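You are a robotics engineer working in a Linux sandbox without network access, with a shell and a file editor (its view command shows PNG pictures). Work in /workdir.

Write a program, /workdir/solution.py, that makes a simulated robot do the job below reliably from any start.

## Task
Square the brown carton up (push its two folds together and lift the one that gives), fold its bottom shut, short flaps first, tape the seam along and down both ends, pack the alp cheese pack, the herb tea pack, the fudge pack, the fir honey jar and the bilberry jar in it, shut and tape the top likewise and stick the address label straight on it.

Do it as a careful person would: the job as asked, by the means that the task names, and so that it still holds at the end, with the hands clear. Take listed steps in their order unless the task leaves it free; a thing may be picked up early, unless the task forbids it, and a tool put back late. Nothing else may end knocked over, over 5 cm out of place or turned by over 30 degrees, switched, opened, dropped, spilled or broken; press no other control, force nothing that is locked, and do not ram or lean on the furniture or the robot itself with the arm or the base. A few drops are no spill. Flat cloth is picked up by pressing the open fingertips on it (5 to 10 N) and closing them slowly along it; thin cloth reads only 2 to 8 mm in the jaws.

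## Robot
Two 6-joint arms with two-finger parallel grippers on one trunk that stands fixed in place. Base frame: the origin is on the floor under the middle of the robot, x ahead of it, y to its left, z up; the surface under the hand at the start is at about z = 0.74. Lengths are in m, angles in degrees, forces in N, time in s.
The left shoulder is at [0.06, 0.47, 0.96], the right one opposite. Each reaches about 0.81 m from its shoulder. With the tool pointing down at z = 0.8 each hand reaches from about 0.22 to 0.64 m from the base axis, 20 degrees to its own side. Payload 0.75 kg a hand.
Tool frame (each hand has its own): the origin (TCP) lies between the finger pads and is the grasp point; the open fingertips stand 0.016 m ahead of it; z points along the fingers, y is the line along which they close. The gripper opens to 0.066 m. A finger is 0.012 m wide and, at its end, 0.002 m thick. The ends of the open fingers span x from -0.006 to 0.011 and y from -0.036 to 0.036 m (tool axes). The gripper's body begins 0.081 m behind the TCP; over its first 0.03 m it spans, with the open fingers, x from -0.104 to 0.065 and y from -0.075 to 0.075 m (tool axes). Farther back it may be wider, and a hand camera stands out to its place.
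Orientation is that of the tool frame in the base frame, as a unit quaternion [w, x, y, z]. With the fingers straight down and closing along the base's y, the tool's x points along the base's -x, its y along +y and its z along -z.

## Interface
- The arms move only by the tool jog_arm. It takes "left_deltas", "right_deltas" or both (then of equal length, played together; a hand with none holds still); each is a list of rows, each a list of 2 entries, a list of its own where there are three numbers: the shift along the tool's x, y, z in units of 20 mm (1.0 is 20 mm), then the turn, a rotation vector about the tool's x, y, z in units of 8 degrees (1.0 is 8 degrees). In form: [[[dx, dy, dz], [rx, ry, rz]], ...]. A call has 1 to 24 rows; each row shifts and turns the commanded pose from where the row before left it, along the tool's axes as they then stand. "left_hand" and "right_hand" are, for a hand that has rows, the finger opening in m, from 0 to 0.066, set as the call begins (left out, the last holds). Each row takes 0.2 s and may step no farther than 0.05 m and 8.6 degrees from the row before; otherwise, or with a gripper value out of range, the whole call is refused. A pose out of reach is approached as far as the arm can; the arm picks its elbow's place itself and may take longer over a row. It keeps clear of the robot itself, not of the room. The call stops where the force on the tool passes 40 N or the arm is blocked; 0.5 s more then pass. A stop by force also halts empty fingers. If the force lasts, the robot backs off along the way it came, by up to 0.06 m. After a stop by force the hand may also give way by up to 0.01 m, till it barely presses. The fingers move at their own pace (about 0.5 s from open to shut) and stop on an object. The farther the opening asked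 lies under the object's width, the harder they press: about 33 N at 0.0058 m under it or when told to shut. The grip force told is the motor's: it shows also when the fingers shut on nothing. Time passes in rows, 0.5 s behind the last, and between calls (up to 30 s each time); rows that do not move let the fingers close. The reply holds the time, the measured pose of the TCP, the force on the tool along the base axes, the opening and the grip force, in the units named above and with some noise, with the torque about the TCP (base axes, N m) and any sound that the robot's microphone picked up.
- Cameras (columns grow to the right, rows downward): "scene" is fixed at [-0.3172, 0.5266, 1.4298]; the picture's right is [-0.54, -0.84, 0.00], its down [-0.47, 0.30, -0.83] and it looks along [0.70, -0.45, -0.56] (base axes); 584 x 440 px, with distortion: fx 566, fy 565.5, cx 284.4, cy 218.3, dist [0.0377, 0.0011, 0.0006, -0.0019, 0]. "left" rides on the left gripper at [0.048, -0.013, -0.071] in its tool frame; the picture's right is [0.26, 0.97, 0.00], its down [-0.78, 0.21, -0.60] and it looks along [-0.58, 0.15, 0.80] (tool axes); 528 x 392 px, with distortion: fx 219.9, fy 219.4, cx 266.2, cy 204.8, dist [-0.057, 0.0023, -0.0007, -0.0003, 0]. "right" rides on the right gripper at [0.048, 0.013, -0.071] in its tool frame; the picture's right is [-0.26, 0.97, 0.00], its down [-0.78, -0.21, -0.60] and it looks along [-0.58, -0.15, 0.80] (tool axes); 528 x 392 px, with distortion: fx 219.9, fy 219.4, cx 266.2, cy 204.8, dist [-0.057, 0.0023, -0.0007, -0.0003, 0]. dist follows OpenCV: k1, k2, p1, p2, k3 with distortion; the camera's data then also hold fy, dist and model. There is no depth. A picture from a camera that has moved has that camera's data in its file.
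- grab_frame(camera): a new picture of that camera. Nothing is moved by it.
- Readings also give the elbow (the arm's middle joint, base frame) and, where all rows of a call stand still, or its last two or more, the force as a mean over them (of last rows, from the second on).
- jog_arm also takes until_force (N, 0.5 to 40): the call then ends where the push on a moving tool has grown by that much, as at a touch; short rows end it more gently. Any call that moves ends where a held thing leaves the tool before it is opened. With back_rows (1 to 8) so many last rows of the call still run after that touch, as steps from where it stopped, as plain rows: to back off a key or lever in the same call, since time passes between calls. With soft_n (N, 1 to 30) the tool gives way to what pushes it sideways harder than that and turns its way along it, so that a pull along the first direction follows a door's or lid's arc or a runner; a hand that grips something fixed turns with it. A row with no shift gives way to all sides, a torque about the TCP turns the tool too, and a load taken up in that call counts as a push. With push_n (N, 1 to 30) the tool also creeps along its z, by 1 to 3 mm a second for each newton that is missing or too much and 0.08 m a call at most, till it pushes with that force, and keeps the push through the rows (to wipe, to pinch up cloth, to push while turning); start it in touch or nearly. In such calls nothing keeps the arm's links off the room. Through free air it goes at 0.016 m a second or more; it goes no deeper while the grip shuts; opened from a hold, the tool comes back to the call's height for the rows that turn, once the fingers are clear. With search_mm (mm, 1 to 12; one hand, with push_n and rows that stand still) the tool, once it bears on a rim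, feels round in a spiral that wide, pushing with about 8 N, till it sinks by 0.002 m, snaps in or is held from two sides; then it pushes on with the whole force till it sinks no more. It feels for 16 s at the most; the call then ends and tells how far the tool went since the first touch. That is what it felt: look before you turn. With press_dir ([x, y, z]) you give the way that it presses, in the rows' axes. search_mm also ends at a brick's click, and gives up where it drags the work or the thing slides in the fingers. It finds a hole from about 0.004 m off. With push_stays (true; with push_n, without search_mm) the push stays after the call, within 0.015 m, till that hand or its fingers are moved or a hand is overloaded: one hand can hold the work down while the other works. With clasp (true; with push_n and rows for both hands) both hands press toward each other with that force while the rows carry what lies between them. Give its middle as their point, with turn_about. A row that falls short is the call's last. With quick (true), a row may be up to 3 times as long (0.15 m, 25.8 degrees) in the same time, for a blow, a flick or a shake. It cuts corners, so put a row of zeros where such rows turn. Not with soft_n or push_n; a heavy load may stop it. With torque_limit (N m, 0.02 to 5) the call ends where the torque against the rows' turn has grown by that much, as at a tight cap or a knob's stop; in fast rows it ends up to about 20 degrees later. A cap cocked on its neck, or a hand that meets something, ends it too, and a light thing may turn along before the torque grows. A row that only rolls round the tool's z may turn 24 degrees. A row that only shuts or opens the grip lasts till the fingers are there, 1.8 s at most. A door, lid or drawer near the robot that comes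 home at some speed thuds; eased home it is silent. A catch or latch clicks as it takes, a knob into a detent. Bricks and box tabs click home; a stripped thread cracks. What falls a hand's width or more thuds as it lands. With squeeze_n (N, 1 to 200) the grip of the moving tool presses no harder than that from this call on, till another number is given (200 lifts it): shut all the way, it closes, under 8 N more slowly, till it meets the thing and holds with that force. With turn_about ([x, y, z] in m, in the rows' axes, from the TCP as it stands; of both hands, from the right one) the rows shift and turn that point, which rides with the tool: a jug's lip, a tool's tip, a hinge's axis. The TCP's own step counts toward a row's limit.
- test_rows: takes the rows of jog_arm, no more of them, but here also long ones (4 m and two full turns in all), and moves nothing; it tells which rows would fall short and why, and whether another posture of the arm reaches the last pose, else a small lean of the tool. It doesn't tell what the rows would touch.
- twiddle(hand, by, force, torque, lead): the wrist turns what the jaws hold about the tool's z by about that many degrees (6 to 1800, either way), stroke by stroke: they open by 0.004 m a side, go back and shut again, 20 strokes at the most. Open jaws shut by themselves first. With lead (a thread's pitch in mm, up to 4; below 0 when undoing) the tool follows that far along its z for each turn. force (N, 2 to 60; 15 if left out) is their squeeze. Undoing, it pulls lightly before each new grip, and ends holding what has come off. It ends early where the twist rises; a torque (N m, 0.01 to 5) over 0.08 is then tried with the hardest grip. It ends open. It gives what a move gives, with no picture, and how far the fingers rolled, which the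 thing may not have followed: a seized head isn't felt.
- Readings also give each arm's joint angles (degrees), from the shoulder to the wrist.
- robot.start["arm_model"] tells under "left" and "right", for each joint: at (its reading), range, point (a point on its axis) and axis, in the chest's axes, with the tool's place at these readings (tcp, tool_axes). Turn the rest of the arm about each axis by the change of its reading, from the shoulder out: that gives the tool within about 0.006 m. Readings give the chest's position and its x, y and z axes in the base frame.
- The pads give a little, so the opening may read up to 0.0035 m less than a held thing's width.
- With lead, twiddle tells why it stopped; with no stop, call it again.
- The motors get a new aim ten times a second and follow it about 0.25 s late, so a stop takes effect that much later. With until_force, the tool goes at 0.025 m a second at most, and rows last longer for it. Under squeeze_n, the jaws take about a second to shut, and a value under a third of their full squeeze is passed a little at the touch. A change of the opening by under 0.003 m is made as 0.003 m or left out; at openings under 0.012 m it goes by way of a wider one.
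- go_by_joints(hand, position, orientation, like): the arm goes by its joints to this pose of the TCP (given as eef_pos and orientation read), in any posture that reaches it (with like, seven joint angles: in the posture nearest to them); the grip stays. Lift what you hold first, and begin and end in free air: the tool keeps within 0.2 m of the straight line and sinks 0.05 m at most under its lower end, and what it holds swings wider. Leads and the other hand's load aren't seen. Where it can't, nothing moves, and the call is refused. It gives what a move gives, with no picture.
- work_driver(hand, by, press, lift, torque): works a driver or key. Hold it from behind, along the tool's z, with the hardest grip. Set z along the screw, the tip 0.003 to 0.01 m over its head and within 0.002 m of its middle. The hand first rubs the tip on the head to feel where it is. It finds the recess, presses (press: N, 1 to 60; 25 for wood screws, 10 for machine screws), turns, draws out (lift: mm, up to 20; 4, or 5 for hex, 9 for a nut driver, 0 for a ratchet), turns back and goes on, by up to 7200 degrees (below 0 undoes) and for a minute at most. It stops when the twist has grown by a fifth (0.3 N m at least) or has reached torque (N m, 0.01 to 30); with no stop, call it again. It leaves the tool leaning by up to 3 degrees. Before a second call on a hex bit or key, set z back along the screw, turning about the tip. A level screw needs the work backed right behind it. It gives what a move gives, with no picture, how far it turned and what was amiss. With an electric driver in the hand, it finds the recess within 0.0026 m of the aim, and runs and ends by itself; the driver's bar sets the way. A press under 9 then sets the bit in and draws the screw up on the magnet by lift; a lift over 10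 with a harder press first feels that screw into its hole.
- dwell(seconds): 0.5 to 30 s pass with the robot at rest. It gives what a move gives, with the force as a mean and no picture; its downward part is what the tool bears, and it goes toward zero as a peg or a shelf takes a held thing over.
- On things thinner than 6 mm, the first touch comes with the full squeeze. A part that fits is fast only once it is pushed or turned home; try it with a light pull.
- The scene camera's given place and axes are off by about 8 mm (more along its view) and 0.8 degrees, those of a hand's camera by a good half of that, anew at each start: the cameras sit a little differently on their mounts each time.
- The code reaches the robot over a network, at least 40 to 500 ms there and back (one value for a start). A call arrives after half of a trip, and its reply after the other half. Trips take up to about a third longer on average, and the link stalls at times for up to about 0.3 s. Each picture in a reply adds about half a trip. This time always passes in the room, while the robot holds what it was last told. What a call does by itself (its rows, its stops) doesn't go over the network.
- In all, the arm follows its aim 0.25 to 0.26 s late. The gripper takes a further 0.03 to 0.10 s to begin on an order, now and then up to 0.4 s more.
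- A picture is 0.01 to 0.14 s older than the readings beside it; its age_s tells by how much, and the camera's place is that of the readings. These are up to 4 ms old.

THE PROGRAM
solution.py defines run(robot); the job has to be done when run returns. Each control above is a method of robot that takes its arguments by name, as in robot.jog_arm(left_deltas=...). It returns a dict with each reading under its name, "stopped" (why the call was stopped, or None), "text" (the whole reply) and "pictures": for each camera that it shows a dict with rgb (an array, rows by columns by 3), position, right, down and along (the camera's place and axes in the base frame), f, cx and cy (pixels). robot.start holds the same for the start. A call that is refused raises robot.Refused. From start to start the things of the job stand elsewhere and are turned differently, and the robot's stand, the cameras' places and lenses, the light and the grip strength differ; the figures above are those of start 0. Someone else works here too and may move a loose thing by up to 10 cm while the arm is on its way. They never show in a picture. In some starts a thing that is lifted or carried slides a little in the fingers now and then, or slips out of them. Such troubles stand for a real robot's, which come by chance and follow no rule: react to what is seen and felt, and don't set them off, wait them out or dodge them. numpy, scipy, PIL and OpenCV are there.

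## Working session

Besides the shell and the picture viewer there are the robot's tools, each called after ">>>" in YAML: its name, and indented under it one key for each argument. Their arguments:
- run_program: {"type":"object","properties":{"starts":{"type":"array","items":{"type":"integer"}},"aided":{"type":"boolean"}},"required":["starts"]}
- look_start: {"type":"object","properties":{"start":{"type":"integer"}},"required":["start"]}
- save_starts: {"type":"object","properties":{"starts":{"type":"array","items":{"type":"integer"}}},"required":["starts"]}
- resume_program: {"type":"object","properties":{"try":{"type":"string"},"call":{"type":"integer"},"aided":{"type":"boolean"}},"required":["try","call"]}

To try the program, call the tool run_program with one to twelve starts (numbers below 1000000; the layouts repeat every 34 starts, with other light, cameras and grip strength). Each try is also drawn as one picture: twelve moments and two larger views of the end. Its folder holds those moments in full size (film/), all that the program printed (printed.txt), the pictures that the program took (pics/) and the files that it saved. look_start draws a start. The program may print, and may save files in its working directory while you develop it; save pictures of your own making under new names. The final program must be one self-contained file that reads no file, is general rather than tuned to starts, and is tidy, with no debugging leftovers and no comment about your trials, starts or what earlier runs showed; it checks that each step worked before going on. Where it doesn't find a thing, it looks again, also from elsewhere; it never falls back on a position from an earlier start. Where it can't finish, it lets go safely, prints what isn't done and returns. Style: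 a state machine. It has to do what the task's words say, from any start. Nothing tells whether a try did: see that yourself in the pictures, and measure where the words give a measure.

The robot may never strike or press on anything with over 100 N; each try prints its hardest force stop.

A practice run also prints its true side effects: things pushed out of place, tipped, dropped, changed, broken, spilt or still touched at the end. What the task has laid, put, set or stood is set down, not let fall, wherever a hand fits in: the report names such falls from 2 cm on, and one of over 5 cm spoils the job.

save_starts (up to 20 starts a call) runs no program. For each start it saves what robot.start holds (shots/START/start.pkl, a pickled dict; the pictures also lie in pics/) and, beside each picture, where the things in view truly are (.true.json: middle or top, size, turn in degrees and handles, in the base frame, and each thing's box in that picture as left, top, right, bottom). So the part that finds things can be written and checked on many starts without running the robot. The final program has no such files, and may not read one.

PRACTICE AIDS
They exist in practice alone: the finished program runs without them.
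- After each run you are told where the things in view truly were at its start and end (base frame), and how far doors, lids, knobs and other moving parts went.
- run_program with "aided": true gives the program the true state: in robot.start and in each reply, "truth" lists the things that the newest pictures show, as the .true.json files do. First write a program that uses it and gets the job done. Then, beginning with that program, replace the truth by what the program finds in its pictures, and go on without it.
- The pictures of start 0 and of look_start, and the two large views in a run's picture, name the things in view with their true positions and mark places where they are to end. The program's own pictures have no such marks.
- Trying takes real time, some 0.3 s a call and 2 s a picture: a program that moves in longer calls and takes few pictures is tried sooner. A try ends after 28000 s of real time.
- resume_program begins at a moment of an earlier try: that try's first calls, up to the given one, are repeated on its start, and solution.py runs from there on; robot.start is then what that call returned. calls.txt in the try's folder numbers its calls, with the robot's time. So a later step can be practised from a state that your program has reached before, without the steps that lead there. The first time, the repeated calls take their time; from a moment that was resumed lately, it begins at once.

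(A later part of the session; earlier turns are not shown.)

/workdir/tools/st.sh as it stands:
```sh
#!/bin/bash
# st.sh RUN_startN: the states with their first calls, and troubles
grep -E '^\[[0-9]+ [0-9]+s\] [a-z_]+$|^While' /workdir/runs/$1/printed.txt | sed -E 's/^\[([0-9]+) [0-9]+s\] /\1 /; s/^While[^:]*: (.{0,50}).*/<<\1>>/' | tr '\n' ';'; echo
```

>>> run_program:
  starts: [180,182]
  aided: true

```text
start 180: the program ran to its end; ended at 1414 s after 882 calls; force stops 1, the hardest at 40 N; side effects: none; picture: runs/105_start180/film.png
truly, at the start (base frame, m): alp cheese pack middle [0.343, 0.199, 0.761], turned -110.0 degrees; brown carton inside top [0.418, -0.015, 0.828], turned -90.0 degrees; herb tea pack middle [0.473, 0.191, 0.762], turned 85.0 degrees; fudge pack middle [0.599, 0.232, 0.756], turned -145.0 degrees; fir honey jar middle [0.36, 0.374, 0.764], turned 95.0 degrees; bilberry jar middle [0.532, 0.353, 0.764], turned 41.0 degrees; address label middle [0.443, -0.55, 0.815], turned -90.0 degrees; brown carton front bottom flap middle [0.369, -0.015, 0.742], turned to 0.0 degrees (shut 90.0, open 0.0); brown carton left bottom flap middle [0.373, 0.02, 0.749], turned to 0.0 degrees (shut 90.0, open 0.0); brown carton back bottom flap middle [0.369, -0.185, 0.752], turned to 0.0 degrees (shut 90.0, open 0.0); brown carton right bottom flap middle [0.373, -0.22, 0.745], turned to -0.0 degrees (shut 90.0, open 0.0); brown carton left wall middle [0.468, 0.02, 0.749], turned to 2.0 degrees (shut 90.0, open 0.0); brown carton back wall middle [0.468, -0.185, 0.752], turned to 178.0 degrees (shut 90.0, open 0.0); brown carton right wall middle [0.468, -0.22, 0.745], turned to 2.0 degrees (shut 90.0, open 0.0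); brown carton left top flap middle [0.563, 0.02, 0.749], turned to 0.0 degrees (shut 90.0, open 0.0); brown carton front top flap middle [0.567, -0.015, 0.742], turned to 0.0 degrees (shut 90.0, open 0.0)
truly, at the end (base frame, m): brown carton middle [0.399, 0.058, 0.797], turned -23.0 degrees; address label middle [0.443, -0.55, 0.815], turned -90.0 degrees; label feeder middle [0.469, -0.55, 0.777], turned -90.0 degrees; red tape gun middle [0.573, -0.457, 0.767], turned 161.0 degrees; brown carton back top flap middle [0.347, -0.073, 0.881], turned to 49.8 degrees (shut 90.0, open 0.0); brown carton back wall middle [0.334, -0.103, 0.797], turned to 91.2 degrees (shut 90.0, open 0.0); brown carton right top flap middle [0.439, -0.054, 0.85], turned to 88.2 degrees (shut 90.0, open 0.0); brown carton front top flap middle [0.386, 0.028, 0.881], turned to 49.1 degrees (shut 90.0, open 0.0); brown carton right wall middle [0.479, -0.07, 0.797], turned to 88.8 degrees (shut 90.0, open 0.0); brown carton left top flap middle [0.295, 0.009, 0.85], turned to 88.2 degrees (shut 90.0, open 0.0); brown carton back bottom flap middle [0.351, -0.063, 0.742], turned to 90.0 degrees (shut 90.0, open 0.0)
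truly, parts that move: brown carton front bottom flap turns from 90 (shut) to 0 (open) degrees: 0 at the start, -1.5 to 90.3 on the way, 90 at the end; brown carton left bottom flap turns from 90 (shut) to 0 (open) degrees: 0 at the start, 0 to 139.6 on the way, 89.7 at the end; brown carton back bottom flap turns from 90 (shut) to 0 (open) degrees: 0 at the start, -2.6 to 90.3 on the way, 90 at the end; brown carton right bottom flap turns from 90 (shut) to 0 (open) degrees: -0 at the start, -0 to 148.4 on the way, 89.7 at the end; brown carton left wall turns from 90 (shut) to 0 (open) degrees: 2 at the start, 2 to 135 on the way, 88.8 at the end; brown carton back wall turns from 90 (shut) to 0 (open) degrees: 178 at the start, 45 to 178 on the way, 91.2 at the end; brown carton right wall turns from 90 (shut) to 0 (open) degrees: 2 at the start, 2 to 135 on the way, 88.8 at the end; brown carton left top flap turns from 90 (shut) to 0 (open) degrees: 0 at the start, -84.6 to 124.7 on the way, 88.2 at the end

start 182: the program ran to its end; ended at 1463 s after 904 calls; force stops 3, the hardest at 47 N; side effects: none; picture: runs/105_start182/film.png
truly, at the start (base frame, m): brown carton middle [0.342, 0.028, 0.742], turned -82.0 degrees; alp cheese pack middle [0.288, 0.393, 0.761], turned 41.0 degrees; brown carton inside top [0.293, 0.022, 0.828], turned -82.0 degrees; herb tea pack middle [0.377, 0.245, 0.762], turned -91.0 degrees; fudge pack middle [0.43, 0.492, 0.756], turned -9.0 degrees; fir honey jar middle [0.479, 0.237, 0.764], turned 52.0 degrees; bilberry jar middle [0.442, 0.367, 0.764], turned -133.0 degrees; address label middle [0.435, -0.548, 0.815], turned -57.0 degrees; brown carton left bottom flap middle [0.244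, 0.051, 0.749], turned to 0.0 degrees (shut 90.0, open 0.0); brown carton front bottom flap middle [0.244, 0.015, 0.742], turned to 0.0 degrees (shut 90.0, open 0.0); brown carton left wall middle [0.338, 0.063, 0.749], turned to 2.0 degrees (shut 90.0, open 0.0); brown carton back bottom flap middle [0.267, -0.153, 0.752], turned to 0.0 degrees (shut 90.0, open 0.0); brown carton back wall middle [0.365, -0.14, 0.752], turned to 178.0 degrees (shut 90.0, open 0.0); brown carton left top flap middle [0.432, 0.076, 0.749], turned to 0.0 degrees (shut 90.0, open 0.0); brown carton front top flap middle [0.44, 0.041, 0.742], turned to 0.0 degrees (shut 90.0, open 0.0); brown carton back top flap middle [0.462, -0.127, 0.752], turned to 0.0 degrees (shut 90.0, open 0.0)
truly, at the end (base frame, m): brown carton middle [0.4, 0.019, 0.797], turned -28.0 degrees; address label middle [0.343, -0.096, 0.855], turned 60.0 degrees; red tape gun middle [0.373, -0.368, 0.769], turned -1.0 degrees; label feeder middle [0.458, -0.534, 0.777], turned -57.0 degrees; brown carton back top flap middle [0.341, -0.098, 0.853], turned to 90.2 degrees (shut 90.0, open 0.0); brown carton back wall middle [0.321, -0.136, 0.797], turned to 90.8 degrees (shut 90.0, open 0.0); brown carton right top flap middle [0.43, -0.096, 0.849], turned to 90.0 degrees (shut 90.0, open 0.0); brown carton right wall middle [0.468, -0.116, 0.797], turned to 89.2 degrees (shut 90.0, open 0.0); brown carton left top flap middle [0.291, -0.022, 0.849], turned to 90.0 degrees (shut 90.0, open 0.0); brown carton front top flap middle [0.38, -0.02, 0.853], turned to 90.2 degrees (shut 90.0, open 0.0)
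truly, parts that move: brown carton left bottom flap turns from 90 (shut) to 0 (open) degrees: 0 at the start, -0.8 to 148.1 on the way, 89.8 at the end; brown carton front bottom flap turns from 90 (shut) to 0 (open) degrees: 0 at the start, -0.6 to 90.3 on the way, 90 at the end; brown carton left wall turns from 90 (shut) to 0 (open) degrees: 2 at the start, 2 to 135 on the way, 89.2 at the end; brown carton back bottom flap turns from 90 (shut) to 0 (open) degrees: 0 at the start, -2.6 to 90.3 on the way, 90 at the end; brown carton back wall turns from 90 (shut) to 0 (open) degrees: 178 at the start, 45 to 178 on the way, 90.8 at the end; brown carton left top flap turns from 90 (shut) to 0 (open) degrees: 0 at the start, -83.6 to 127 on the way, 90 at the end; brown carton front top flap turns from 90 (shut) to 0 (open) degrees: 0 at the start, -81.4 to 90.3 on the way, 90.2 at the end; brown carton back top flap turns from 90 (shut) to 0 (open) degrees: 0 at the start, -83.7 to 90.3 on the way, 90.2 at the end
```

```bash
cd /workdir && grep -E "While|Giving|Not done|EXC" runs/105_*/printed.txt | cut -c1-230; bash tools/st.sh 105_start180 | cut -c1-900
```

```text
runs/105_start180/printed.txt:While trying to check the tape: there is not enough tape on the far end.
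runs/105_start180/printed.txt:While trying to put the tape gun back: the arm stopped: stopped in row 21 (right hand): the held thing left the tool; the commanded pose is now the measured one.
runs/105_start180/printed.txt:While trying to fold the long flaps: the arm stopped: stopped in row 19 (right hand): the force on the tool passed its limit at 40 N (the readings are from after the stop); the commanded pose is now t
runs/105_start180/printed.txt:While trying to take up the tape gun: the tape gun was not found.
runs/105_start180/printed.txt:While trying to take up the tape gun: the tape gun was not found.
runs/105_start180/printed.txt:While trying to take up the tape gun: the tape gun was not found.
runs/105_start180/printed.txt:While trying to take up the tape gun: the tape gun was not found.
runs/105_start180/printed.txt:Giving up at the carton's top, with 5 of 5 goods packed. Not done: take up the tape gun, and all that follows it.
runs/105_start182/printed.txt:While trying to square the carton up: the arm stopped: stopped in row 5 (left hand): the force on the tool passed its limit at 40 N (the readings are from after the stop); the commanded pose is now th
runs/105_start182/printed.txt:While trying to square the carton up: the arm stopped: stopped in row 5 (left hand): the force on the tool passed its limit at 47 N (the readings are from after the stop); the commanded pose is now th
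runs/105_start182/printed.txt:While trying to fold the long flaps: the arm stopped: stopped in row 17 (right hand): the force on the tool passed its limit at 40 N (the readings are from after the stop); the commanded pose is now t
0 survey;40 gather;40 make_room;75 square;107 true_up;111 stand_up;131 fold_short_flaps;167 fold_long_flaps;186 place_for_taping;206 fetch_gun;218 tape;289 return_gun;298 check_tape;<<there is not enough tape on the far end.>>;312 place_for_taping;316 fetch_gun;328 tape;404 return_gun;<<the arm stopped: stopped in row 21 (right hand): t>>;409 return_gun;409 check_tape;419 turn_over;442 align;468 splay;496 pick;516 put;536 pick;548 put;568 pick;579 put;599 pick;610 put;628 pick;641 put;659 fold_short_flaps;682 fold_long_flaps;<<the arm stopped: stopped in row 19 (right hand): t>>;717 bring_back;721 fold_long_flaps;738 place_for_taping;757 fetch_gun;<<the tape gun was not found.>>;788 fetch_gun;<<the tape gun was not found.>>;821 fetch_gun;<<the tape gun was not found.>>;853 fetch_gun;<<the tape gun was not found.>>;881 give_up;882 end;
```

View /workdir/runs/105_start180/film.png

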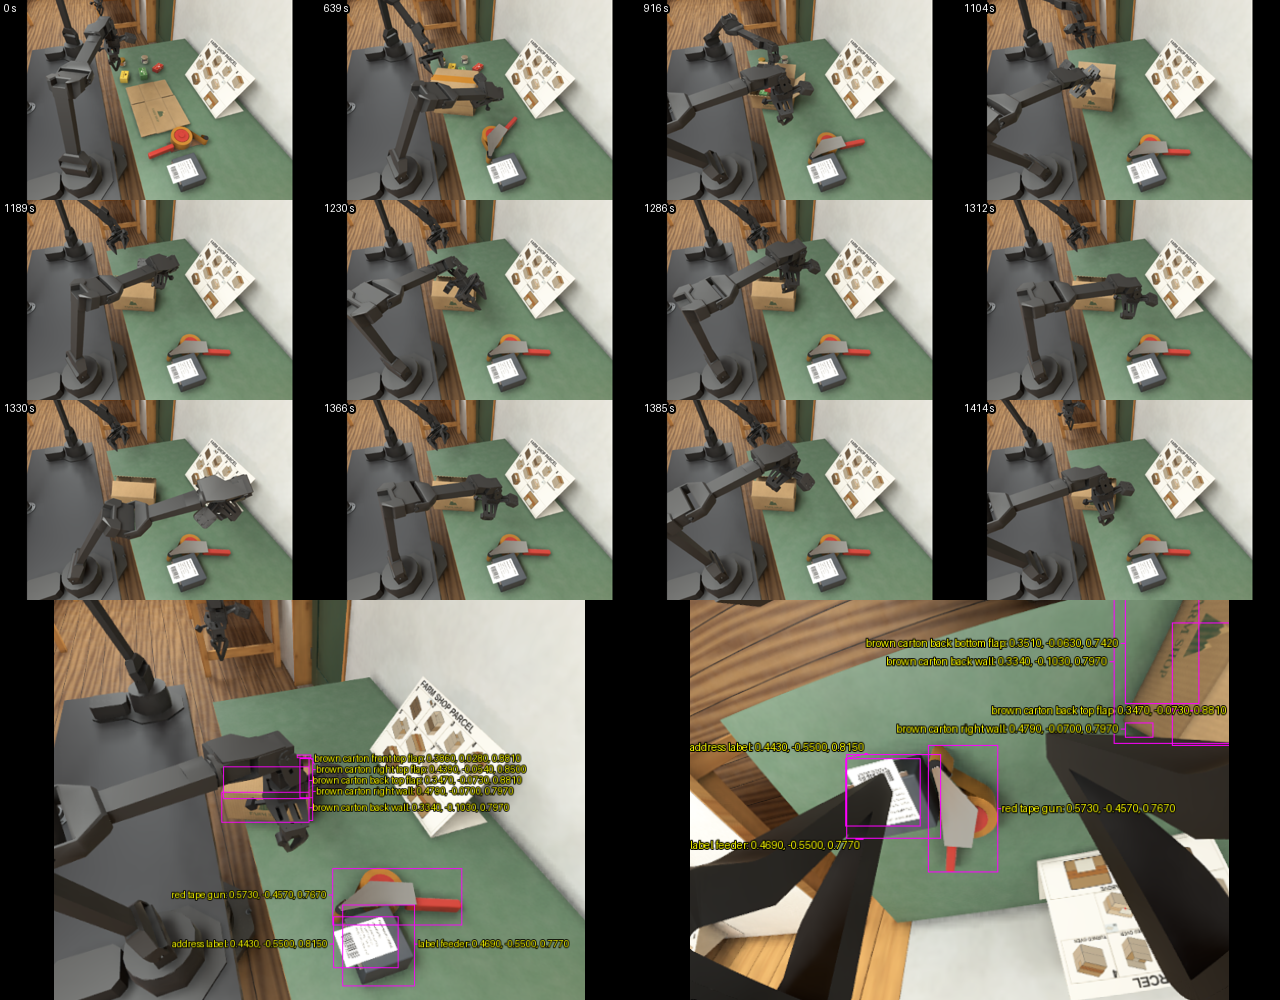

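```bash
cd /workdir && cat src/p6_shut.py
```

```text
# ---------------------------------------------------------------- shutting and taping

FLAP_OPTIONS = list(itertools.product((0, -0.025, 0.025), (-0.1, 0.1, 0.35, 0.65), (-0.25, 0, 0.25, 0.5, 0.8), range(0, 360, 45)))
SHORT_DOWN = 85             # from this angle on a short flap lets the long ones pass over it
SHORT_LOW = 62              # from this one on it can be held down for them
LONG_OVER = 35              # from this angle on a long flap keeps the short ones down
LONG_DOWN = 45              # from this angle on the open hand comes down on both long flaps
SPRUNG = 52                 # where the long flaps spring back to
TOP_SWERVE = 0.008          # how far the roller is thrown aside as the push turns from the end to the top
SHUT = vec(89, SPRUNG, 89, SPRUNG), np.full(4, 90.0)        # the flaps before and after they are taped
TAPE_COURSE = {"far end": (np.linspace(vec(-END, 0, TOP - 0.016), vec(-END, 0, TOP - 0.036), 4), -X),
               "seam": (np.linspace(vec(-0.108, 0, TOP), vec(0.108, 0, TOP), 19), Z),
               "near end": (np.linspace(vec(END, 0, TOP - 0.016), vec(END, 0, TOP - 0.036), 4), X)}


def fingertip_on(point, normal, axes):
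    """The pose in which the shut fingertips just touch a board whose middle plane passes through a point."""
    return at_tip(point + (BOARD / 2 + np.abs(normal @ axes[:, :2]) @ (0.006, 0.002)) * normal, axes)


def long_stages(first, last):
    return [(angle, np.interp(angle, (-40, 0), (0.075, 0.055))) for angle in np.linspace(first - 4, last, 10)]


def push_side(stages):
    """1 where a flap is pushed from outside, -1 where it is pushed from inside."""
    return 1 if stages[-1][0] >= stages[0][0] else -1


def flap_dislike(along, out, aside, roll):
    return 4 * abs(along) + 0.5 * np.hypot(out, aside) + 0.3 * (roll % 90 > 0)


def wedge(across, aside, roll):
    """The open hand in the carton's frame, one fingertip on the far short flap, the other finger's back on the near one."""
    axes = axes_from(-Z - 0.58 * X + aside * Y, X - 0.58 * Z)
    return at_tip(vec(-0.051, across, HINGES[0] - 0.005) + OPEN / 2 * axes[:, 1], axes @ spin(Z, roll))


def gun_turns():
    """The poses in which the tape gun is turned before it is tilted. Tipped past upright, it would swing in the jaws."""
    return [pose((0.42, -0.33, 1.06), gun_grip((0, 0, yaw))[:3, :3]) for yaw in (-60, -118)]


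def stripe_contrast(view, frame, points, normal):
    """How much the hue differs from that on either side, at points on a face of the carton. NaN where they don't show."""
    across = vec(-0.042, -0.011, 0.011, 0.042) + vec(-0.008, 0, 0.008)[:, None]
    spots = carry(frame, points[:, None, None] + across[..., None] * Y)
    pixels, tones = view.pixels(within(view.frame(), spots)), view.tones()
    hues = np.stack([view.sample(tones[..., k], pixels) for k in (0, 1)], -1)
    facing = unit(view.frame()[:3, 3] - spots[:, 1, 1]) @ frame[:3, :3] @ normal > 0.3
    contrast = np.linalg.norm(hues[:, :, 1:3] - hues[:, :, ::3].mean(2, keepdims=True), axis=-1).min(2).max(1)
    return np.where(facing & (view.sample(view.open, pixels) > 0.9).all((1, 2)), contrast, np.nan)


class Shut(SetUp):
    """The steps that fold the flaps at the carton's upper end and tape them down."""

    swerve = 0.0            # how far beside the seam the roller is aimed, so that it runs on it

    def ways_to_push(self, arm, flap, stages):
        """The ranked ways for a hand to push a flap through stages: its angles, each with the radius that is pushed."""
        def way(*option):
            start, *hands = self.finger_way(arm, flap, stages, *option)
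            return [shifted(start, 0.04 * Z), *hands, shifted(hands[4], 0.05 * Z)]

        others = [block for k, block in enumerate(self.carton.panel_blocks[:8]) if k % 4 != flap]
        return self.ranked(arm, way, FLAP_OPTIONS, self.blocks(carton=False) + others, flap_dislike, gap=0)

    def push_flaps(self, pushes, force, hold, chosen=None):
        """Pushes two facing flaps at once, so that the pushes cancel, and holds them while their creases set.

        pushes holds the flap and its stages for each hand.
        """
        body = self.body

        def away(arm, stage):
            flap, stages = pushes[arm]
            return push_side(stages) * self.carton.normal(flap, stages[stage][0])

        chosen = chosen or self.choose_pair(*(self.ways_to_push(arm, *pushes[arm]) for arm in self.arms), (0, 0),
                                            lambda left, right: 25 * abs(left[0] - right[0]))
        ways = {arm: self.finger_way(arm, *pushes[arm], *option) for arm, option in chosen.items()}
        self.approach({arm: way.pop(0) for arm, way in ways.items()}, dict.fromkeys(ways, 0), dict.fromkeys(ways, 0.04 * Z),
                      self.confirm_carton)
        try:
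            body.move({arm: way[:-2] for arm, way in ways.items()}, step=0.01, rest=0)
            body.move({arm: way[-2:] for arm, way in ways.items()}, step=0.01, rest=hold,
                      push={arm: -force * away(arm, -1) for arm in ways})
        except Trouble:
            reached = min(np.linalg.norm((way - arm.where)[:, :3, 3], axis=1).argmin() for arm, way in ways.items())
            body.move({arm: way[reached::-1] for arm, way in ways.items()}, step=0.008, push=dict.fromkeys(ways, 0 * Z))
            raise
        say('held', true_box(), [((a.where - a.target)[:3, 3] * 1000).round() for a in self.arms])
        body.move({arm: way[-2:3:-1] for arm, way in ways.items()}, step=0.015, rest=0, push=dict.fromkeys(ways, 0 * Z))
        body.move({arm: shifted(arm.target, 0.05 * Z + 0.01 * away(arm, 4)) for arm in ways})

    def finger_way(self, arm, flap, stages, along, out, aside, roll):
        """The shut hand clear of a flap's edge, then behind the flap at each stage. It leans outward and toward its shoulder."""
        carton, side = self.carton, push_side(stages)
        outward, crease = carton.outward(flap), carton.outward(flap + 1)
        crease = crease * np.sign(crease @ (arm.shoulder - carton.frame[:3, 3]))

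        def axes(angle):
            lean = out * np.interp(angle, (90, 140), (1, 0.6)) * outward + aside * np.interp(angle, (20, 95), (1, flap % 2)) * crease
            return axes_from(-Z - lean, carton.outward(roll / 90))

        hands = [fingertip_on(carton.on_flap(flap, angle, radius, along), side * carton.normal(flap, angle), axes(angle))
                 for angle, radius in stages]
        first = stages[0][0]
        return [shifted(hands[0], 0.015 * side * carton.normal(flap, first) + 0.022 * max(-side * sin(first), 0) * outward), *hands]

    def push_short_flaps(self, deepest):
        stages = [(angle, np.interp(angle, (-20, 10, 90, 115), (0.075, 0.06, 0.06, 0.042)))
                  for angle in np.linspace(min(self.carton.upper[::2]) - 6, deepest, 10)]
        self.push_flaps({self.left: (0, stages), self.right: (2, stages)}, 2, 22)
        self.carton.upper[::2], self.carton.shear = 0.56 * deepest, 90
        self.measure_flaps(0, 2)

    def fold_short_flaps(self):
        """Folds them in far past level, since they spring back by two fifths. The goods limit that at the top."""
        self.measure_flaps(0, 2)
        for deepest, enough in ((137, SHORT_LOW), (141, SHORT_LOW)) if self.upright else ((155, 90), (158, 100), (158, SHORT_DOWN)):
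            if min(self.carton.upper[::2]) < enough:
                self.push_short_flaps(deepest)
        if min(self.carton.upper[::2]) < SHORT_LOW:
            raise Trouble("the short flaps don't stay down")

    def tuck(self):
        """Holds both short flaps down with the open left hand while the right one brings a long flap over them."""
        body, left, right = self.body, self.left, self.right
        frame, stages = self.carton.frame, long_stages(self.carton.upper[1], 84)

        def way(*option):
            return [shifted(frame @ wedge(*option), up * Z) for up in [0.07] + [0] * (len(stages) + 1)]

        blocks = self.blocks(carton=False) + [replace(self.carton, upper=self.carton.upper - 15).panel_blocks[k] for k in (0, 3, 7)]
        blocks += [replace(self.carton, upper=np.full(4, angle)).panel_blocks[5] for angle in (30, 50, 70)]
        wedges = self.ranked(left, way, itertools.product((-0.033, -0.024), (-0.1, 0.05, 0.2, 0.35), ROLLS), blocks, gap=OPEN)
        chosen = self.choose_pair(wedges, self.ways_to_push(right, 1, stages), (OPEN, 0))
        self.approach({left: way(*chosen[left])[1]}, {left: OPEN}, {left: 0.07 * Z}, self.confirm_carton, 0.008)
        body.stay(left, rows=2, push={left: -3 * Z})
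        self.carton.upper[::2] = 95
        self.push_flaps({right: (1, stages)}, 2, 10, {right: chosen[right]})
        body.move({left: shifted(left.target, 0.08 * Z)}, step=0.012, push={left: 0 * Z})
        self.carton.upper[:3] = 87, 48, 87
        self.measure_flaps(1, 3)
        if self.carton.upper[1] < LONG_OVER:
            raise Trouble("the long flap does not stay over the short ones", then="fold_short_flaps")

    def push_long_flaps(self):
        """Folds both at once. Where one is ahead, the empty carton would give way, so that hand only backs its wall."""
        least, flaps = min(self.carton.upper[1::2]), {self.left: 3, self.right: 1}
        folded = [flap for flap in (1, 3) if self.upright or self.carton.upper[flap] < least + 12]
        self.push_flaps({arm: (flap, long_stages(least, 91) if flap in folded else [(0, -0.012)] * 10)
                         for arm, flap in flaps.items()}, 7 if len(folded) == 2 else 2, 12)
        self.carton.upper[folded] = SPRUNG

    def fold_long_flaps(self):
        self.measure_flaps(1, 3)
        if max(self.carton.upper[1::2]) < LONG_OVER:
            if self.upright:
                self.tuck()
            elif self.attempt:
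                self.push_short_flaps(158)
        for _ in range(3):
            if min(self.carton.upper[1::2]) < LONG_DOWN:
                self.push_long_flaps()
                self.measure_flaps(1, 3)
            if max(self.carton.upper[1::2]) < LONG_OVER:
                break
        if min(self.carton.upper[1::2]) < LONG_DOWN:
            raise Trouble("the long flaps don't stay down")
        self.carton.upper[::2] = 89

    def hold_gun(self, held):
        """Notes how the tape gun sits in the right hand, or that it has left it."""
        self.held = held
        self.right.hold(*() if held is None else (held, GUN_BALLS, GUN_WEIGHT, 96))
        self.right.push_point = FINGERTIP * Z if held is None else carry(held, ROLLER)

    def lose_gun(self):
        """Notes that the tape gun has slipped out of the hand, to be sought below it."""
        frame = self.right.where @ self.held
        self.gun.place, self.gun.slipped = vec(*frame[:2, 3], azimuth(frame[:3, 0])), True
        self.loose.append(self.gun)
        self.hold_gun(None)

    def gun_arc(self):
        """The hand's way up from the lying tape gun, round its nose while that still rests on the table."""
        arc = [shifted(gun_grip(self.gun.place), ahead * heading(self.gun.place[2]) + up * Z)
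               for ahead, up in ((0, 0), (0.003, 0.03), (0.02, 0.09), (0.05, 0.15), (0.05, 0.25))]
        return arc[:2] + [self.right.leaned_in(hand, min(hand[2, 3] - TABLE, 0.18)) for hand in arc[2:]]

    def fetch_gun(self):
        """Lifts the tape gun in a light grip, so that it swings nose down, and then grips it hard."""
        if self.held is None:
            self.find_gun()
            if not self.in_reach(self.gun):
                self.shift_gun(self.gun_place()[0])
            self.take_gun(180)
            self.loose.remove(self.gun)
            self.hold_gun(gun_in_hand())
            self.body.move({self.right: self.gun_arc()[1:-1]}, step=0.015, rest=0, squeeze_n=14)
        self.body.move({self.right: self.gun_arc()[-1]}, step=0.015, rest=5)
        self.body.move({self.right: gun_turns()}, step=0.02, rest=0, squeeze_n=200)

    def return_gun(self):
        if self.held is None:
            return
        if self.upright:
            foot = footprints([self.carton.frame])
            homes = [(cost + crowding(foot, gun_room(gun))[0], gun.place) for gun, cost in self.homes() if self.in_reach(gun)]
            self.gun.place = min(homes + [(1.5, self.gun.place)], key=lambda home: home[0])[1]
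        right, arc = self.right, self.gun_arc()
        self.travel({right: gun_turns()[-1]})
        self.body.move({right: [gun_turns()[0], arc[-1]]}, step=0.02, rest=0)
        self.body.move({right: arc[-2::-1]}, step=0.01, rest=3)
        self.hold_gun(None)
        self.loose.append(self.gun)
        self.leave_gun()

    def check_tape(self):
        """Looks at the seam and at both ends. Tape that is missing or broken is laid afresh."""
        views = self.inspect(0.02, (1, 6, 1, 6), SHUT)
        frame = self.carton.frame
        for arm, flap in (self.left, 0), (self.right, 2):
            outward = self.carton.outward(flap)
            views += self.look(frame[:3, 3] + END * outward + 0.035 * Z, 0.21,
                               {arm: azimuth(outward) - vec(48, 35, 20, 0)}, elevations=(28, 38))[:1]
        for name, (points, normal) in TAPE_COURSE.items():
            contrast = np.fmax.reduce([stripe_contrast(view, frame, points, normal) for view in views])
            say(name, (contrast * 100).round())
            if np.mean(contrast < 0.06) > 0.1:
                raise Trouble(f"there is not enough tape on the {name}", then="place_for_taping")
        return "peel_label" if self.upright else None

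    def roller(self, along, up, tilt):
        """The right hand's pose for a stage of the roller."""
        aside = self.swerve - wrist_flex(tilt)
        return self.carton.frame @ shifted(roller_at(along, up, tilt), aside * Y) @ np.linalg.inv(self.held)

    def sight_gun(self):
        """Sees the tape gun and the carton together, so that the roller comes down right on the seam."""
        point, seam = carry(self.carton.frame, (-0.14, 0, 0.08)), azimuth(self.carton.frame[:3, 0])
        views = self.look(point, 0.3, {self.left: seam - vec(90, 75, 60)}, elevations=(40, 50, 60))
        views += self.look(point, 0.3, {self.left: seam - vec(20, 0, -15)}, elevations=(40, 50, 60))[:1]
        self.find_carton(views, 0.006, 3, 1, (1, 4, 1, 4), SHUT if self.attempt else ())

        def held(values):
            return nudge(values[3:]) @ gun_in_hand(values[0], (values[1], 0, values[2]))

        fits = [fit(views, lambda values: placed(self.right.where @ held(values), GUN), "anything",
                    np.r_[GUN_DROOP + more, np.zeros(8)], (6, 0.012, 0.006, 0.002, 0.002, 0.002, 1, 1, 1), 0.03,
                    hiders=self.hiders(self.gun), creases=True) for more in (0, -9, 9, 18)]
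        result = max(fits, key=lambda found: found.support)
        say('gun', result.values, round(result.support, 2), result.marks, true_gun(self))
        if result.support < 0.5:
            raise Trouble("the tape gun does not show in the hand", then="return_gun" if self.attempt else None)
        self.hold_gun(held(result.values))

    def sweep(self, stages):
        """The balls that the right arm fills as the roller goes through some stages."""
        centres, radii = self.right.balls(self.right.joints([self.roller(*stage) for stage in stages])[0])
        return centres.reshape(1, -1, 3), np.tile(radii, len(stages))

    def press_down(self, hands, gap, force, other):
        """The left hand comes down on the carton's top in the easiest of some poses, given in the carton's frame."""
        left, frame = self.left, self.carton.frame
        goal = frame @ self.choose(left, lambda hand: [shifted(frame @ hand, 0.06 * Z), frame @ hand], zip(hands),
                                   self.blocks(carton=False), gap=gap, other=other)[0]
        self.approach({left: shifted(goal, 0.008 * Z)}, {left: gap}, {left: 0.06 * Z}, step=0.01)
        self.body.move({left: shifted(goal, 0.003 * Z)}, rows=4, rest=2, push={left: -force * Z})

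    def lift_left(self):
        left = self.left
        self.body.move({left: shifted(left.where, 0.02 * Z) @ pose(-0.04 * Z)}, step=0.01, push={left: 0 * Z})

    def roll(self, stages, force, step=0.006, rest=1):
        """Leads the roller through stages (along, up, tilt), pushing along and up with the two forces given.

        Tells how far along and up it has got.
        """
        right, axes = self.right, self.carton.frame[:3, :3]
        self.body.move({right: [self.roller(*stage) for stage in stages]}, step=step, turn=3, rest=rest,
                       push={right: axes @ (force[0], 0, force[1])})
        along, aside, up = within(self.carton.frame, carry(right.where, right.push_point))
        self.swerve = np.clip(self.swerve - 0.5 * (aside + wrist_flex(stages[-1][2])), -0.015, 0.015)
        say(np.round(stages[-1], 3), self.body.reply.get('heard') or '', self.snap('scene') and true_gun(self))
        return along, up - TOP

    def round_edge(self, stages, force, passed):
        """Moves the pressed roller on by small steps till it rolls round an edge. Tells whether that was felt."""
        return any(passed(*self.roll([stage], force, rest=0)) for stage in stages)

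    def tape(self):
        """Holds the long flaps down and draws the tape up the far end, along the seam and down the near end."""
        if self.held is None:
            return "fetch_gun"
        self.swerve = 0.0
        self.travel({self.right: self.right.drawn_in(self.roller(-WALL - 0.04, -0.02, 0))})
        self.sight_gun()
        if self.taping_costs([self.carton.frame])[0] > 1.2:
            raise Trouble("the carton has got out of the tape gun's reach", then="return_gun")
        self.press_down([at_tip(vec(0.08, 0, TOP), axes_from(-Z - lean * X, Y) @ spin(Z, roll))
                         for lean in (0.55, 0.4) for roll in ROLLS], OPEN, 8, self.sweep([(-0.045, ROLLER_RADIUS, 8)]))
        try:
            self.lay_tape()
        except Trouble:
            self.tear_off()
            raise
        self.cut_tape()
        self.lift_left()

    def tear_off(self):
        """Takes the tape gun up and away while the left hand still holds the carton, which cuts the tape."""
        right = self.right
        outward = unit((carry(right.where, right.push_point) - self.carton.frame[:3, 3]) * (1, 1, 0))
        self.body.move({right: [right.drawn_in(shifted(right.where, 0.015 * outward + up * Z)) for up in (0.015, 0.07, 0.13)]},
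                       step=0.012, push={right: 0 * Z})

    def lay_tape(self):
        body, right, wall, top = self.body, self.right, WALL, ROLLER_RADIUS
        self.roll([(-wall - 0.012, -LEG - 0.004, -3)], (0, 0), 0.012)
        body.trim(right, tolerance=0.003)
        self.roll([(-wall, -LEG + 0.012, -3)], (6, 0), 0.003, 2)
        pressed, _ = self.roll([(-wall, -0.008, 0)], (6, 0))
        if not self.round_edge([(-wall + 1.5 * max(up - 0.008, 0), up, 0) for up in np.arange(-0.002, 0.03, 0.0025)], (6, 0),
                               lambda along, _: along > pressed + 0.01):
            raise Trouble("the roller does not get round the carton's edge")
        self.carton.upper[:] = 90
        self.swerve -= TOP_SWERVE
        self.roll([(-0.075, top, 6)], (0, -8), 0.012)
        self.roll([(-0.04, top, 8)], (0, -8))
        self.lift_left()
        self.press_down([at_tip(vec(0, -0.066, TOP), leaning(lean, toward) @ spin(Z, roll))
                         for lean, toward in ((42, -65), (48, -75)) for roll in ROLLS], 0, 5,
                        self.sweep([(-0.04, top, 8), (0.02, top, 20), (0.07, top, 32)]))
        for along, tilt in (0.02, 20), (0.07, 34):
            self.roll([(along, top, tilt)], (0, -8))
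        _, level = self.roll([(0.115, top, 54)], (0, -8))
        self.round_edge([(along, top, 58) for along in np.arange(0.12, 0.156, 0.004)], (0, -7.5), lambda _, up: up < level - 0.008)
        self.roll_down()

    def roll_down(self):
        """Rolls the tape down the near end. The roller leaves the edge before it is pushed hard, or it would climb back."""
        for first in -0.015, -0.028:
            self.roll([(WALL, first, 62)], (-2, -1.5), 0.005)
            for up in np.linspace(first, -LEG, 4)[1:]:
                _, reached = self.roll([(WALL, up, 63)], (-4.5, 0), 0.005)
            if reached < -0.027:
                return
            self.roll([(WALL + 0.018, -0.006, 60)], (0, -2))
        raise Trouble("the roller does not get down the carton's end")

    def cut_tape(self):
        """Swings the tape gun up from the near end, or else just lifts it."""
        try:
            self.roll([(WALL + 0.012, -LEG, 63)], (0, 0), 0.004, 0)
            self.roll([(WALL + 0.03, -0.04, 52), (WALL + 0.04, -0.01, 40)], (0, 0), 0.008)
            self.roll([(WALL + 0.035, 0.02, 32), (WALL + 0.02, 0.05, 25), (WALL - 0.01, 0.08, 20)], (0, 0), 0.012)
        except Trouble:
            self.tear_off()
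```

```bash
cd /workdir && awk -F'[][ ]' '($2>=206 && $2<=412)' runs/105_start180/printed.txt | grep -v "  box\| box \[" | cut -c1-210 | head -120
```

```text
[206 343s] fetch_gun
[209 348s] thing tape gun [0.645 -0.485 -11.057] ([0.503, -0.399, 0.769], -11.0)
[213 352s] confirm tape gun [0.001 0.001] 0.77 409
[218 367s] tape
[289 452s] return_gun
[298 474s] thing tape gun [0.662 -0.484 -10.167] ([0.519, -0.4, 0.769], -10.0)
[298 474s] check_tape
[308 484s] far end [1 1 1 1]
[308 484s] TROUBLE [('check_tape', 2200)]
[312 490s] place_for_taping
[316 492s] place costs 0.0 0.0
[316 492s] fetch_gun
[319 496s] thing tape gun [0.662 -0.485 -10.351] ([0.519, -0.4, 0.769], -10.0)
[323 501s] confirm tape gun [0 0.001] 0.69 516
[328 516s] tape
[404 607s] return_gun
[405 612s] TROUBLE [('return_gun', 2181), ('travel', 1189), ('travel', 502)]
[409 618s] return_gun
[409 618s] check_tape
```

```bash
cd /workdir && awk -F'[][ ]' '($2>=218 && $2<=412)' runs/105_start180/printed.txt | grep -E "gun |true|far end|seam|near end" | grep -v "box \[0" | cut -c1-200 | head -90
```

```text
[225 378s] gun [54.844 0.004 -0.004 0 -0 -0 -0.161 0.157 -0.09 ] 0.94 491 true [-177 -12 -4] own [-177 -6 -13] box [361 -58 881] 151 49 F [3 4 -6] [-2 1 -0]
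[230 389s] [-0.148 -0.058 -3 ] true [-151 0 -50] own [-149 -1 -57] box [360 -56 882] 151 90 F [2 2 -5] [-4 3 19]
[232 392s] [-0.136 -0.042 -3 ] true [-136 2 -46] own [-116 1 -47] box [360 -56 883] 151 90 F [-5 -1 -6] [0 2 20]
[234 394s] [-0.136 -0.008 0 ] true [-137 -1 -13] own [-114 -1 -13] box [359 -57 883] 151 90 F [-3 1 -7] [1 2 21]
[236 395s] [-0.136 -0.002 0 ] true [-136 -0 -6] own [-114 -2 -6] box [359 -57 883] 151 90 F [0 5 -8] [-0 2 19]
[238 396s] [-0.136 0 0 ] true [-137 -1 -4] own [-114 -1 -4] box [359 -56 883] 151 90 F [-1 6 -8] [0 2 21]
[240 397s] [-0.136 0.003 0 ] true [-137 -1 3] own [-113 -2 3] box [359 -56 883] 151 90 F [1 6 -7] [-0 2 21]
[242 398s] [-0.136 0.006 0 ] true [-136 -0 6] own [-111 -2 6] box [359 -56 883] 151 90 F [3 5 -8] [-2 1 19]
[244 399s] [-0.136 0.008 0 ] true [-132 -1 9] own [-109 -2 9] box [359 -56 883] 151 90 F [3 7 -8] [-2 1 19]
[246 400s] [-0.132 0.01 0 ] rip true [-130 3 9] own [-109 1 9] box [360 -56 883] 151 90 F [-8 -5 1] [-1 3 19]
[248 400s] [-0.128 0.013 0 ] true [-101 -4 20] own [-104 -2 15] box [360 -56 883] 151 90 F [-1 0 -4] [-3 1 18]
[250 403s] [-0.075 0.012 6 ] rip true [-79 1 16] own [-81 -2 10] box [362 -56 881] 151 90 F [-2 -2 5] [-3 2 17]
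[252 405s] [-0.04 0.012 8 ] rip true [-45 4 16] own [-47 -1 10] box [362 -56 881] 151 90 F [-3 -5 10] [-3 -0 19]
[258 419s] [0.02 0.012 20 ] rip, rip, rip true [7 3 17] own [11 -1 10] box [362 -56 881] 151 90 F [0 -0 11] [-3 0 10]
[260 423s] [0.07 0.012 34 ] rip, rip true [51 7 15] own [64 -3 1] box [362 -56 881] 151 90 F [-3 5 -0] [-2 -0 11]
[262 428s] [0.115 0.012 54 ] rip, rip true [103 5 15] own [113 -5 -4] box [362 -56 881] 151 90 F [-4 4 1] [-1 -0 10]
[264 429s] [0.12 0.012 58 ] rip true [110 3 14] own [118 -6 -4] box [362 -56 881] 151 90 F [-6 4 -1] [-2 -1 11]
[266 430s] [0.124 0.012 58 ] true [115 5 12] own [122 -6 -4] box [362 -56 881] 151 90 F [-6 5 -0] [-2 1 9]
[268 431s] [0.128 0.012 58 ] true [118 6 14] own [127 -6 -4] box [362 -56 881] 151 90 F [-6 5 -2] [-2 -0 10]
[270 432s] [0.132 0.012 58 ] true [123 5 14] own [131 -5 -4] box [362 -56 881] 151 90 F [-5 4 -1] [-2 0 10]
[272 432s] [0.136 0.012 58 ] true [128 8 12] own [135 -5 -5] box [362 -56 881] 151 90 F [-5 6 -1] [-2 0 10]
[274 433s] [0.14 0.012 58 ] true [154 4 -20] own [145 -3 -15] box [362 -56 881] 151 90 F [-6 5 -6] [-1 0 10]
[276 436s] [0.136 -0.015 62 ] true [140 0 -33] own [129 -7 -22] box [362 -56 881] 151 90 F [3 0 -3] [-3 0 9]
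[278 438s] [0.136 -0.028 63 ] rip true [140 7 -41] own [126 -8 -26] box [363 -57 881] 151 90 F [4 3 -2] [-3 -0 9]
[280 439s] [0.136 -0.041 63 ] true [139 7 -52] own [125 -7 -36] box [363 -57 881] 151 90 F [7 -0 -2] [-3 0 9]
[282 440s] [0.136 -0.054 63 ] true [139 5 -63] own [124 -9 -48] box [363 -57 881] 152 90 F [6 1 -2] [-3 0 9]
[284 442s] [0.148 -0.054 63 ] true [151 -1 -67] own [136 -16 -52] box [363 -57 881] 152 90 F [-5 6 -4] [-1 -1 12]
[286 446s] [0.176 -0.01 40 ] true [190 4 -23] own [171 -10 -17] box [363 -57 881] 152 90 F [6 -6 -2] [-2 -0 10]
[288 450s] [0.126 0.08 20 ] snap true [148 0 71] own [127 -10 70] box [363 -57 881] 152 90 F [1 -2 -4] [-2 1 10]
[298 474s] thing tape gun [0.662 -0.484 -10.167] ([0.519, -0.4, 0.769], -10.0)
[308 484s] far end [1 1 1 1]
[319 496s] thing tape gun [0.662 -0.485 -10.351] ([0.519, -0.4, 0.769], -10.0)
[323 501s] confirm tape gun [0 0.001] 0.69 516
[336 530s] gun [55.476 0.004 -0.003 0 -0 -0 -0.446 0.138 0.119] 0.95 467 true [-178 -16 -3] own [-178 -6 -13] box [361 -52 881] 152 90 F [1 1 -4] [-1 0 -1]
[343 543s] [-0.148 -0.058 -3 ] true [-149 -3 -52] own [-147 1 -59] box [361 -52 881] 152 90 F [-1 0 -2] [-1 2 16]
[345 546s] [-0.136 -0.042 -3 ] rip true [-137 -1 -43] own [-116 -0 -45] box [360 -53 882] 152 90 F [-5 -3 -5] [2 1 17]
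[347 548s] [-0.136 -0.008 0 ] rip true [-135 -3 -14] own [-115 0 -16] box [359 -53 882] 152 90 F [-4 0 -7] [2 1 16]
[349 549s] [-0.136 -0.002 0 ] true [-137 -3 0] own [-114 -2 -1] box [359 -53 882] 152 90 F [1 7 -8] [0 1 17]
[351 550s] [-0.136 0 0 ] true [-136 -2 2] own [-114 -2 1] box [359 -53 882] 152 90 F [1 7 -9] [1 2 16]
[353 551s] [-0.136 0.003 0 ] true [-132 -3 8] own [-111 -3 6] box [359 -53 882] 152 90 F [2 7 -7] [-1 2 14]
[355 552s] [-0.136 0.006 0 ] true [-131 -3 9] own [-110 -2 8] box [359 -52 882] 152 90 F [3 7 -8] [-1 1 14]
[357 553s] [-0.136 0.008 0 ] true [-129 -2 12] own [-109 -2 11] box [359 -52 882] 152 90 F [2 7 -8] [-1 2 15]
[359 554s] [-0.132 0.01 0 ] rip true [-129 1 12] own [-108 1 11] box [360 -52 882] 152 90 F [-7 -8 3] [-1 2 13]
[361 555s] [-0.128 0.013 0 ] true [-94 -5 23] own [-94 -5 19] box [360 -52 882] 152 90 F [-2 -2 -3] [-1 1 15]
[363 557s] [-0.075 0.012 6 ] rip, rip true [-77 -2 17] own [-78 0 11] box [360 -52 881] 152 90 F [-4 -6 10] [-2 1 13]
[365 560s] [-0.04 0.012 8 ] rip true [-45 1 16] own [-45 1 11] box [360 -52 881] 152 90 F [-3 -4 11] [-2 1 14]
[371 573s] [0.02 0.012 20 ] rip, rip, rip true [7 2 16] own [13 0 9] box [361 -52 881] 152 90 F [-2 -0 7] [-2 -0 9]
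[373 577s] [0.07 0.012 34 ] rip, rip true [49 3 16] own [65 -3 1] box [361 -52 881] 152 90 F [-2 4 1] [-1 -1 10]
[375 582s] [0.115 0.012 54 ] rip, rip true [104 3 14] own [114 -6 -4] box [360 -52 881] 152 90 F [-5 4 -1] [-1 -0 11]
[377 583s] [0.12 0.012 58 ] rip true [110 1 14] own [119 -5 -5] box [360 -52 881] 152 90 F [-6 5 -1] [-1 0 10]
[379 584s] [0.124 0.012 58 ] true [115 2 14] own [124 -6 -5] box [360 -52 881] 152 90 F [-4 5 -2] [-0 -0 10]
[381 585s] [0.128 0.012 58 ] true [117 1 13] own [126 -6 -5] box [360 -52 881] 152 90 F [-6 5 -2] [-1 -2 10]
[383 586s] [0.132 0.012 58 ] true [122 4 13] own [131 -5 -5] box [360 -52 881] 152 90 F [-6 6 -2] [0 0 10]
[385 587s] [0.136 0.012 58 ] true [125 2 13] own [135 -4 -5] box [360 -52 881] 152 90 F [-5 3 -0] [-1 -0 9]
[387 588s] [0.14 0.012 58 ] true [153 -0 -18] own [145 -4 -11] box [360 -52 881] 152 90 F [-4 6 -7] [-1 1 9]
[389 589s] [0.144 0.012 58 ] true [156 1 -21] own [149 -4 -15] box [360 -52 881] 152 90 F [-6 6 -6] [0 -1 9]
[391 591s] [0.136 -0.015 62 ] true [140 -1 -31] own [130 -6 -20] box [360 -52 881] 152 90 F [4 -1 -2] [-2 -0 9]
[393 593s] [0.136 -0.028 63 ] rip true [139 -3 -37] own [127 -7 -26] box [363 -54 881] 153 90 F [5 1 -2] [-2 -1 8]
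[395 594s] [0.136 -0.041 63 ] true [139 -3 -47] own [125 -7 -36] box [364 -54 881] 154 90 F [7 -0 -2] [-2 1 8]
[397 596s] [0.136 -0.054 63 ] true [139 -6 -60] own [125 -9 -49] box [365 -54 881] 154 90 F [6 -1 -3] [-3 -0 8]
[399 597s] [0.148 -0.054 63 ] true [154 -13 -65] own [138 -16 -52] box [365 -54 881] 154 90 F [-5 6 -4] [-0 -0 9]
[401 601s] [0.176 -0.01 40 ] true [190 -5 -24] own [170 -7 -18] box [365 -54 881] 154 90 F [1 -1 -7] [-1 -0 8]
[403 605s] [0.126 0.08 20 ] snap true [148 -11 73] own [127 -10 72] box [365 -54 881] 154 90 F [-2 5 -8] [-1 -0 9]
```

```bash
cd /workdir && sed -n '/^\[218 /,/^\[289 /p' runs/105_start180/printed.txt | cut -c1-190 | head -60
```

```text
[218 367s] tape
[225 378s] box [0.369 -0.064 0.882] az 151 sh 88 [89 51 90 52] sup 0.91 | true [0.361 -0.058 0.881] az 152 up -1.00 bB50 bW92 fB49 lB89 rB89 rW88
[225 378s] gun [54.844 0.004 -0.004 0 -0 -0 -0.161 0.157 -0.09 ] 0.94 491 true [-177 -12 -4] own [-177 -6 -13] box [361 -58 881] 151 49 F [3 4 -6] [-2 1 -0]
[230 389s] [-0.148 -0.058 -3 ] true [-151 0 -50] own [-149 -1 -57] box [360 -56 882] 151 90 F [2 2 -5] [-4 3 19]
[232 392s] [-0.136 -0.042 -3 ] true [-136 2 -46] own [-116 1 -47] box [360 -56 883] 151 90 F [-5 -1 -6] [0 2 20]
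[234 394s] [-0.136 -0.008 0 ] true [-137 -1 -13] own [-114 -1 -13] box [359 -57 883] 151 90 F [-3 1 -7] [1 2 21]
[236 395s] [-0.136 -0.002 0 ] true [-136 -0 -6] own [-114 -2 -6] box [359 -57 883] 151 90 F [0 5 -8] [-0 2 19]
[238 396s] [-0.136 0 0 ] true [-137 -1 -4] own [-114 -1 -4] box [359 -56 883] 151 90 F [-1 6 -8] [0 2 21]
[240 397s] [-0.136 0.003 0 ] true [-137 -1 3] own [-113 -2 3] box [359 -56 883] 151 90 F [1 6 -7] [-0 2 21]
[242 398s] [-0.136 0.006 0 ] true [-136 -0 6] own [-111 -2 6] box [359 -56 883] 151 90 F [3 5 -8] [-2 1 19]
[244 399s] [-0.136 0.008 0 ] true [-132 -1 9] own [-109 -2 9] box [359 -56 883] 151 90 F [3 7 -8] [-2 1 19]
[246 400s] [-0.132 0.01 0 ] rip true [-130 3 9] own [-109 1 9] box [360 -56 883] 151 90 F [-8 -5 1] [-1 3 19]
[248 400s] [-0.128 0.013 0 ] true [-101 -4 20] own [-104 -2 15] box [360 -56 883] 151 90 F [-1 0 -4] [-3 1 18]
[250 403s] [-0.075 0.012 6 ] rip true [-79 1 16] own [-81 -2 10] box [362 -56 881] 151 90 F [-2 -2 5] [-3 2 17]
[252 405s] [-0.04 0.012 8 ] rip true [-45 4 16] own [-47 -1 10] box [362 -56 881] 151 90 F [-3 -5 10] [-3 -0 19]
[258 419s] [0.02 0.012 20 ] rip, rip, rip true [7 3 17] own [11 -1 10] box [362 -56 881] 151 90 F [0 -0 11] [-3 0 10]
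[260 423s] [0.07 0.012 34 ] rip, rip true [51 7 15] own [64 -3 1] box [362 -56 881] 151 90 F [-3 5 -0] [-2 -0 11]
[262 428s] [0.115 0.012 54 ] rip, rip true [103 5 15] own [113 -5 -4] box [362 -56 881] 151 90 F [-4 4 1] [-1 -0 10]
[264 429s] [0.12 0.012 58 ] rip true [110 3 14] own [118 -6 -4] box [362 -56 881] 151 90 F [-6 4 -1] [-2 -1 11]
[266 430s] [0.124 0.012 58 ] true [115 5 12] own [122 -6 -4] box [362 -56 881] 151 90 F [-6 5 -0] [-2 1 9]
[268 431s] [0.128 0.012 58 ] true [118 6 14] own [127 -6 -4] box [362 -56 881] 151 90 F [-6 5 -2] [-2 -0 10]
[270 432s] [0.132 0.012 58 ] true [123 5 14] own [131 -5 -4] box [362 -56 881] 151 90 F [-5 4 -1] [-2 0 10]
[272 432s] [0.136 0.012 58 ] true [128 8 12] own [135 -5 -5] box [362 -56 881] 151 90 F [-5 6 -1] [-2 0 10]
[274 433s] [0.14 0.012 58 ] true [154 4 -20] own [145 -3 -15] box [362 -56 881] 151 90 F [-6 5 -6] [-1 0 10]
[276 436s] [0.136 -0.015 62 ] true [140 0 -33] own [129 -7 -22] box [362 -56 881] 151 90 F [3 0 -3] [-3 0 9]
[278 438s] [0.136 -0.028 63 ] rip true [140 7 -41] own [126 -8 -26] box [363 -57 881] 151 90 F [4 3 -2] [-3 -0 9]
[280 439s] [0.136 -0.041 63 ] true [139 7 -52] own [125 -7 -36] box [363 -57 881] 151 90 F [7 -0 -2] [-3 0 9]
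[282 440s] [0.136 -0.054 63 ] true [139 5 -63] own [124 -9 -48] box [363 -57 881] 152 90 F [6 1 -2] [-3 0 9]
[284 442s] [0.148 -0.054 63 ] true [151 -1 -67] own [136 -16 -52] box [363 -57 881] 152 90 F [-5 6 -4] [-1 -1 12]
[286 446s] [0.176 -0.01 40 ] true [190 4 -23] own [171 -10 -17] box [363 -57 881] 152 90 F [6 -6 -2] [-2 -0 10]
[288 450s] [0.126 0.08 20 ] snap true [148 0 71] own [127 -10 70] box [363 -57 881] 152 90 F [1 -2 -4] [-2 1 10]
[289 452s] return_gun
```

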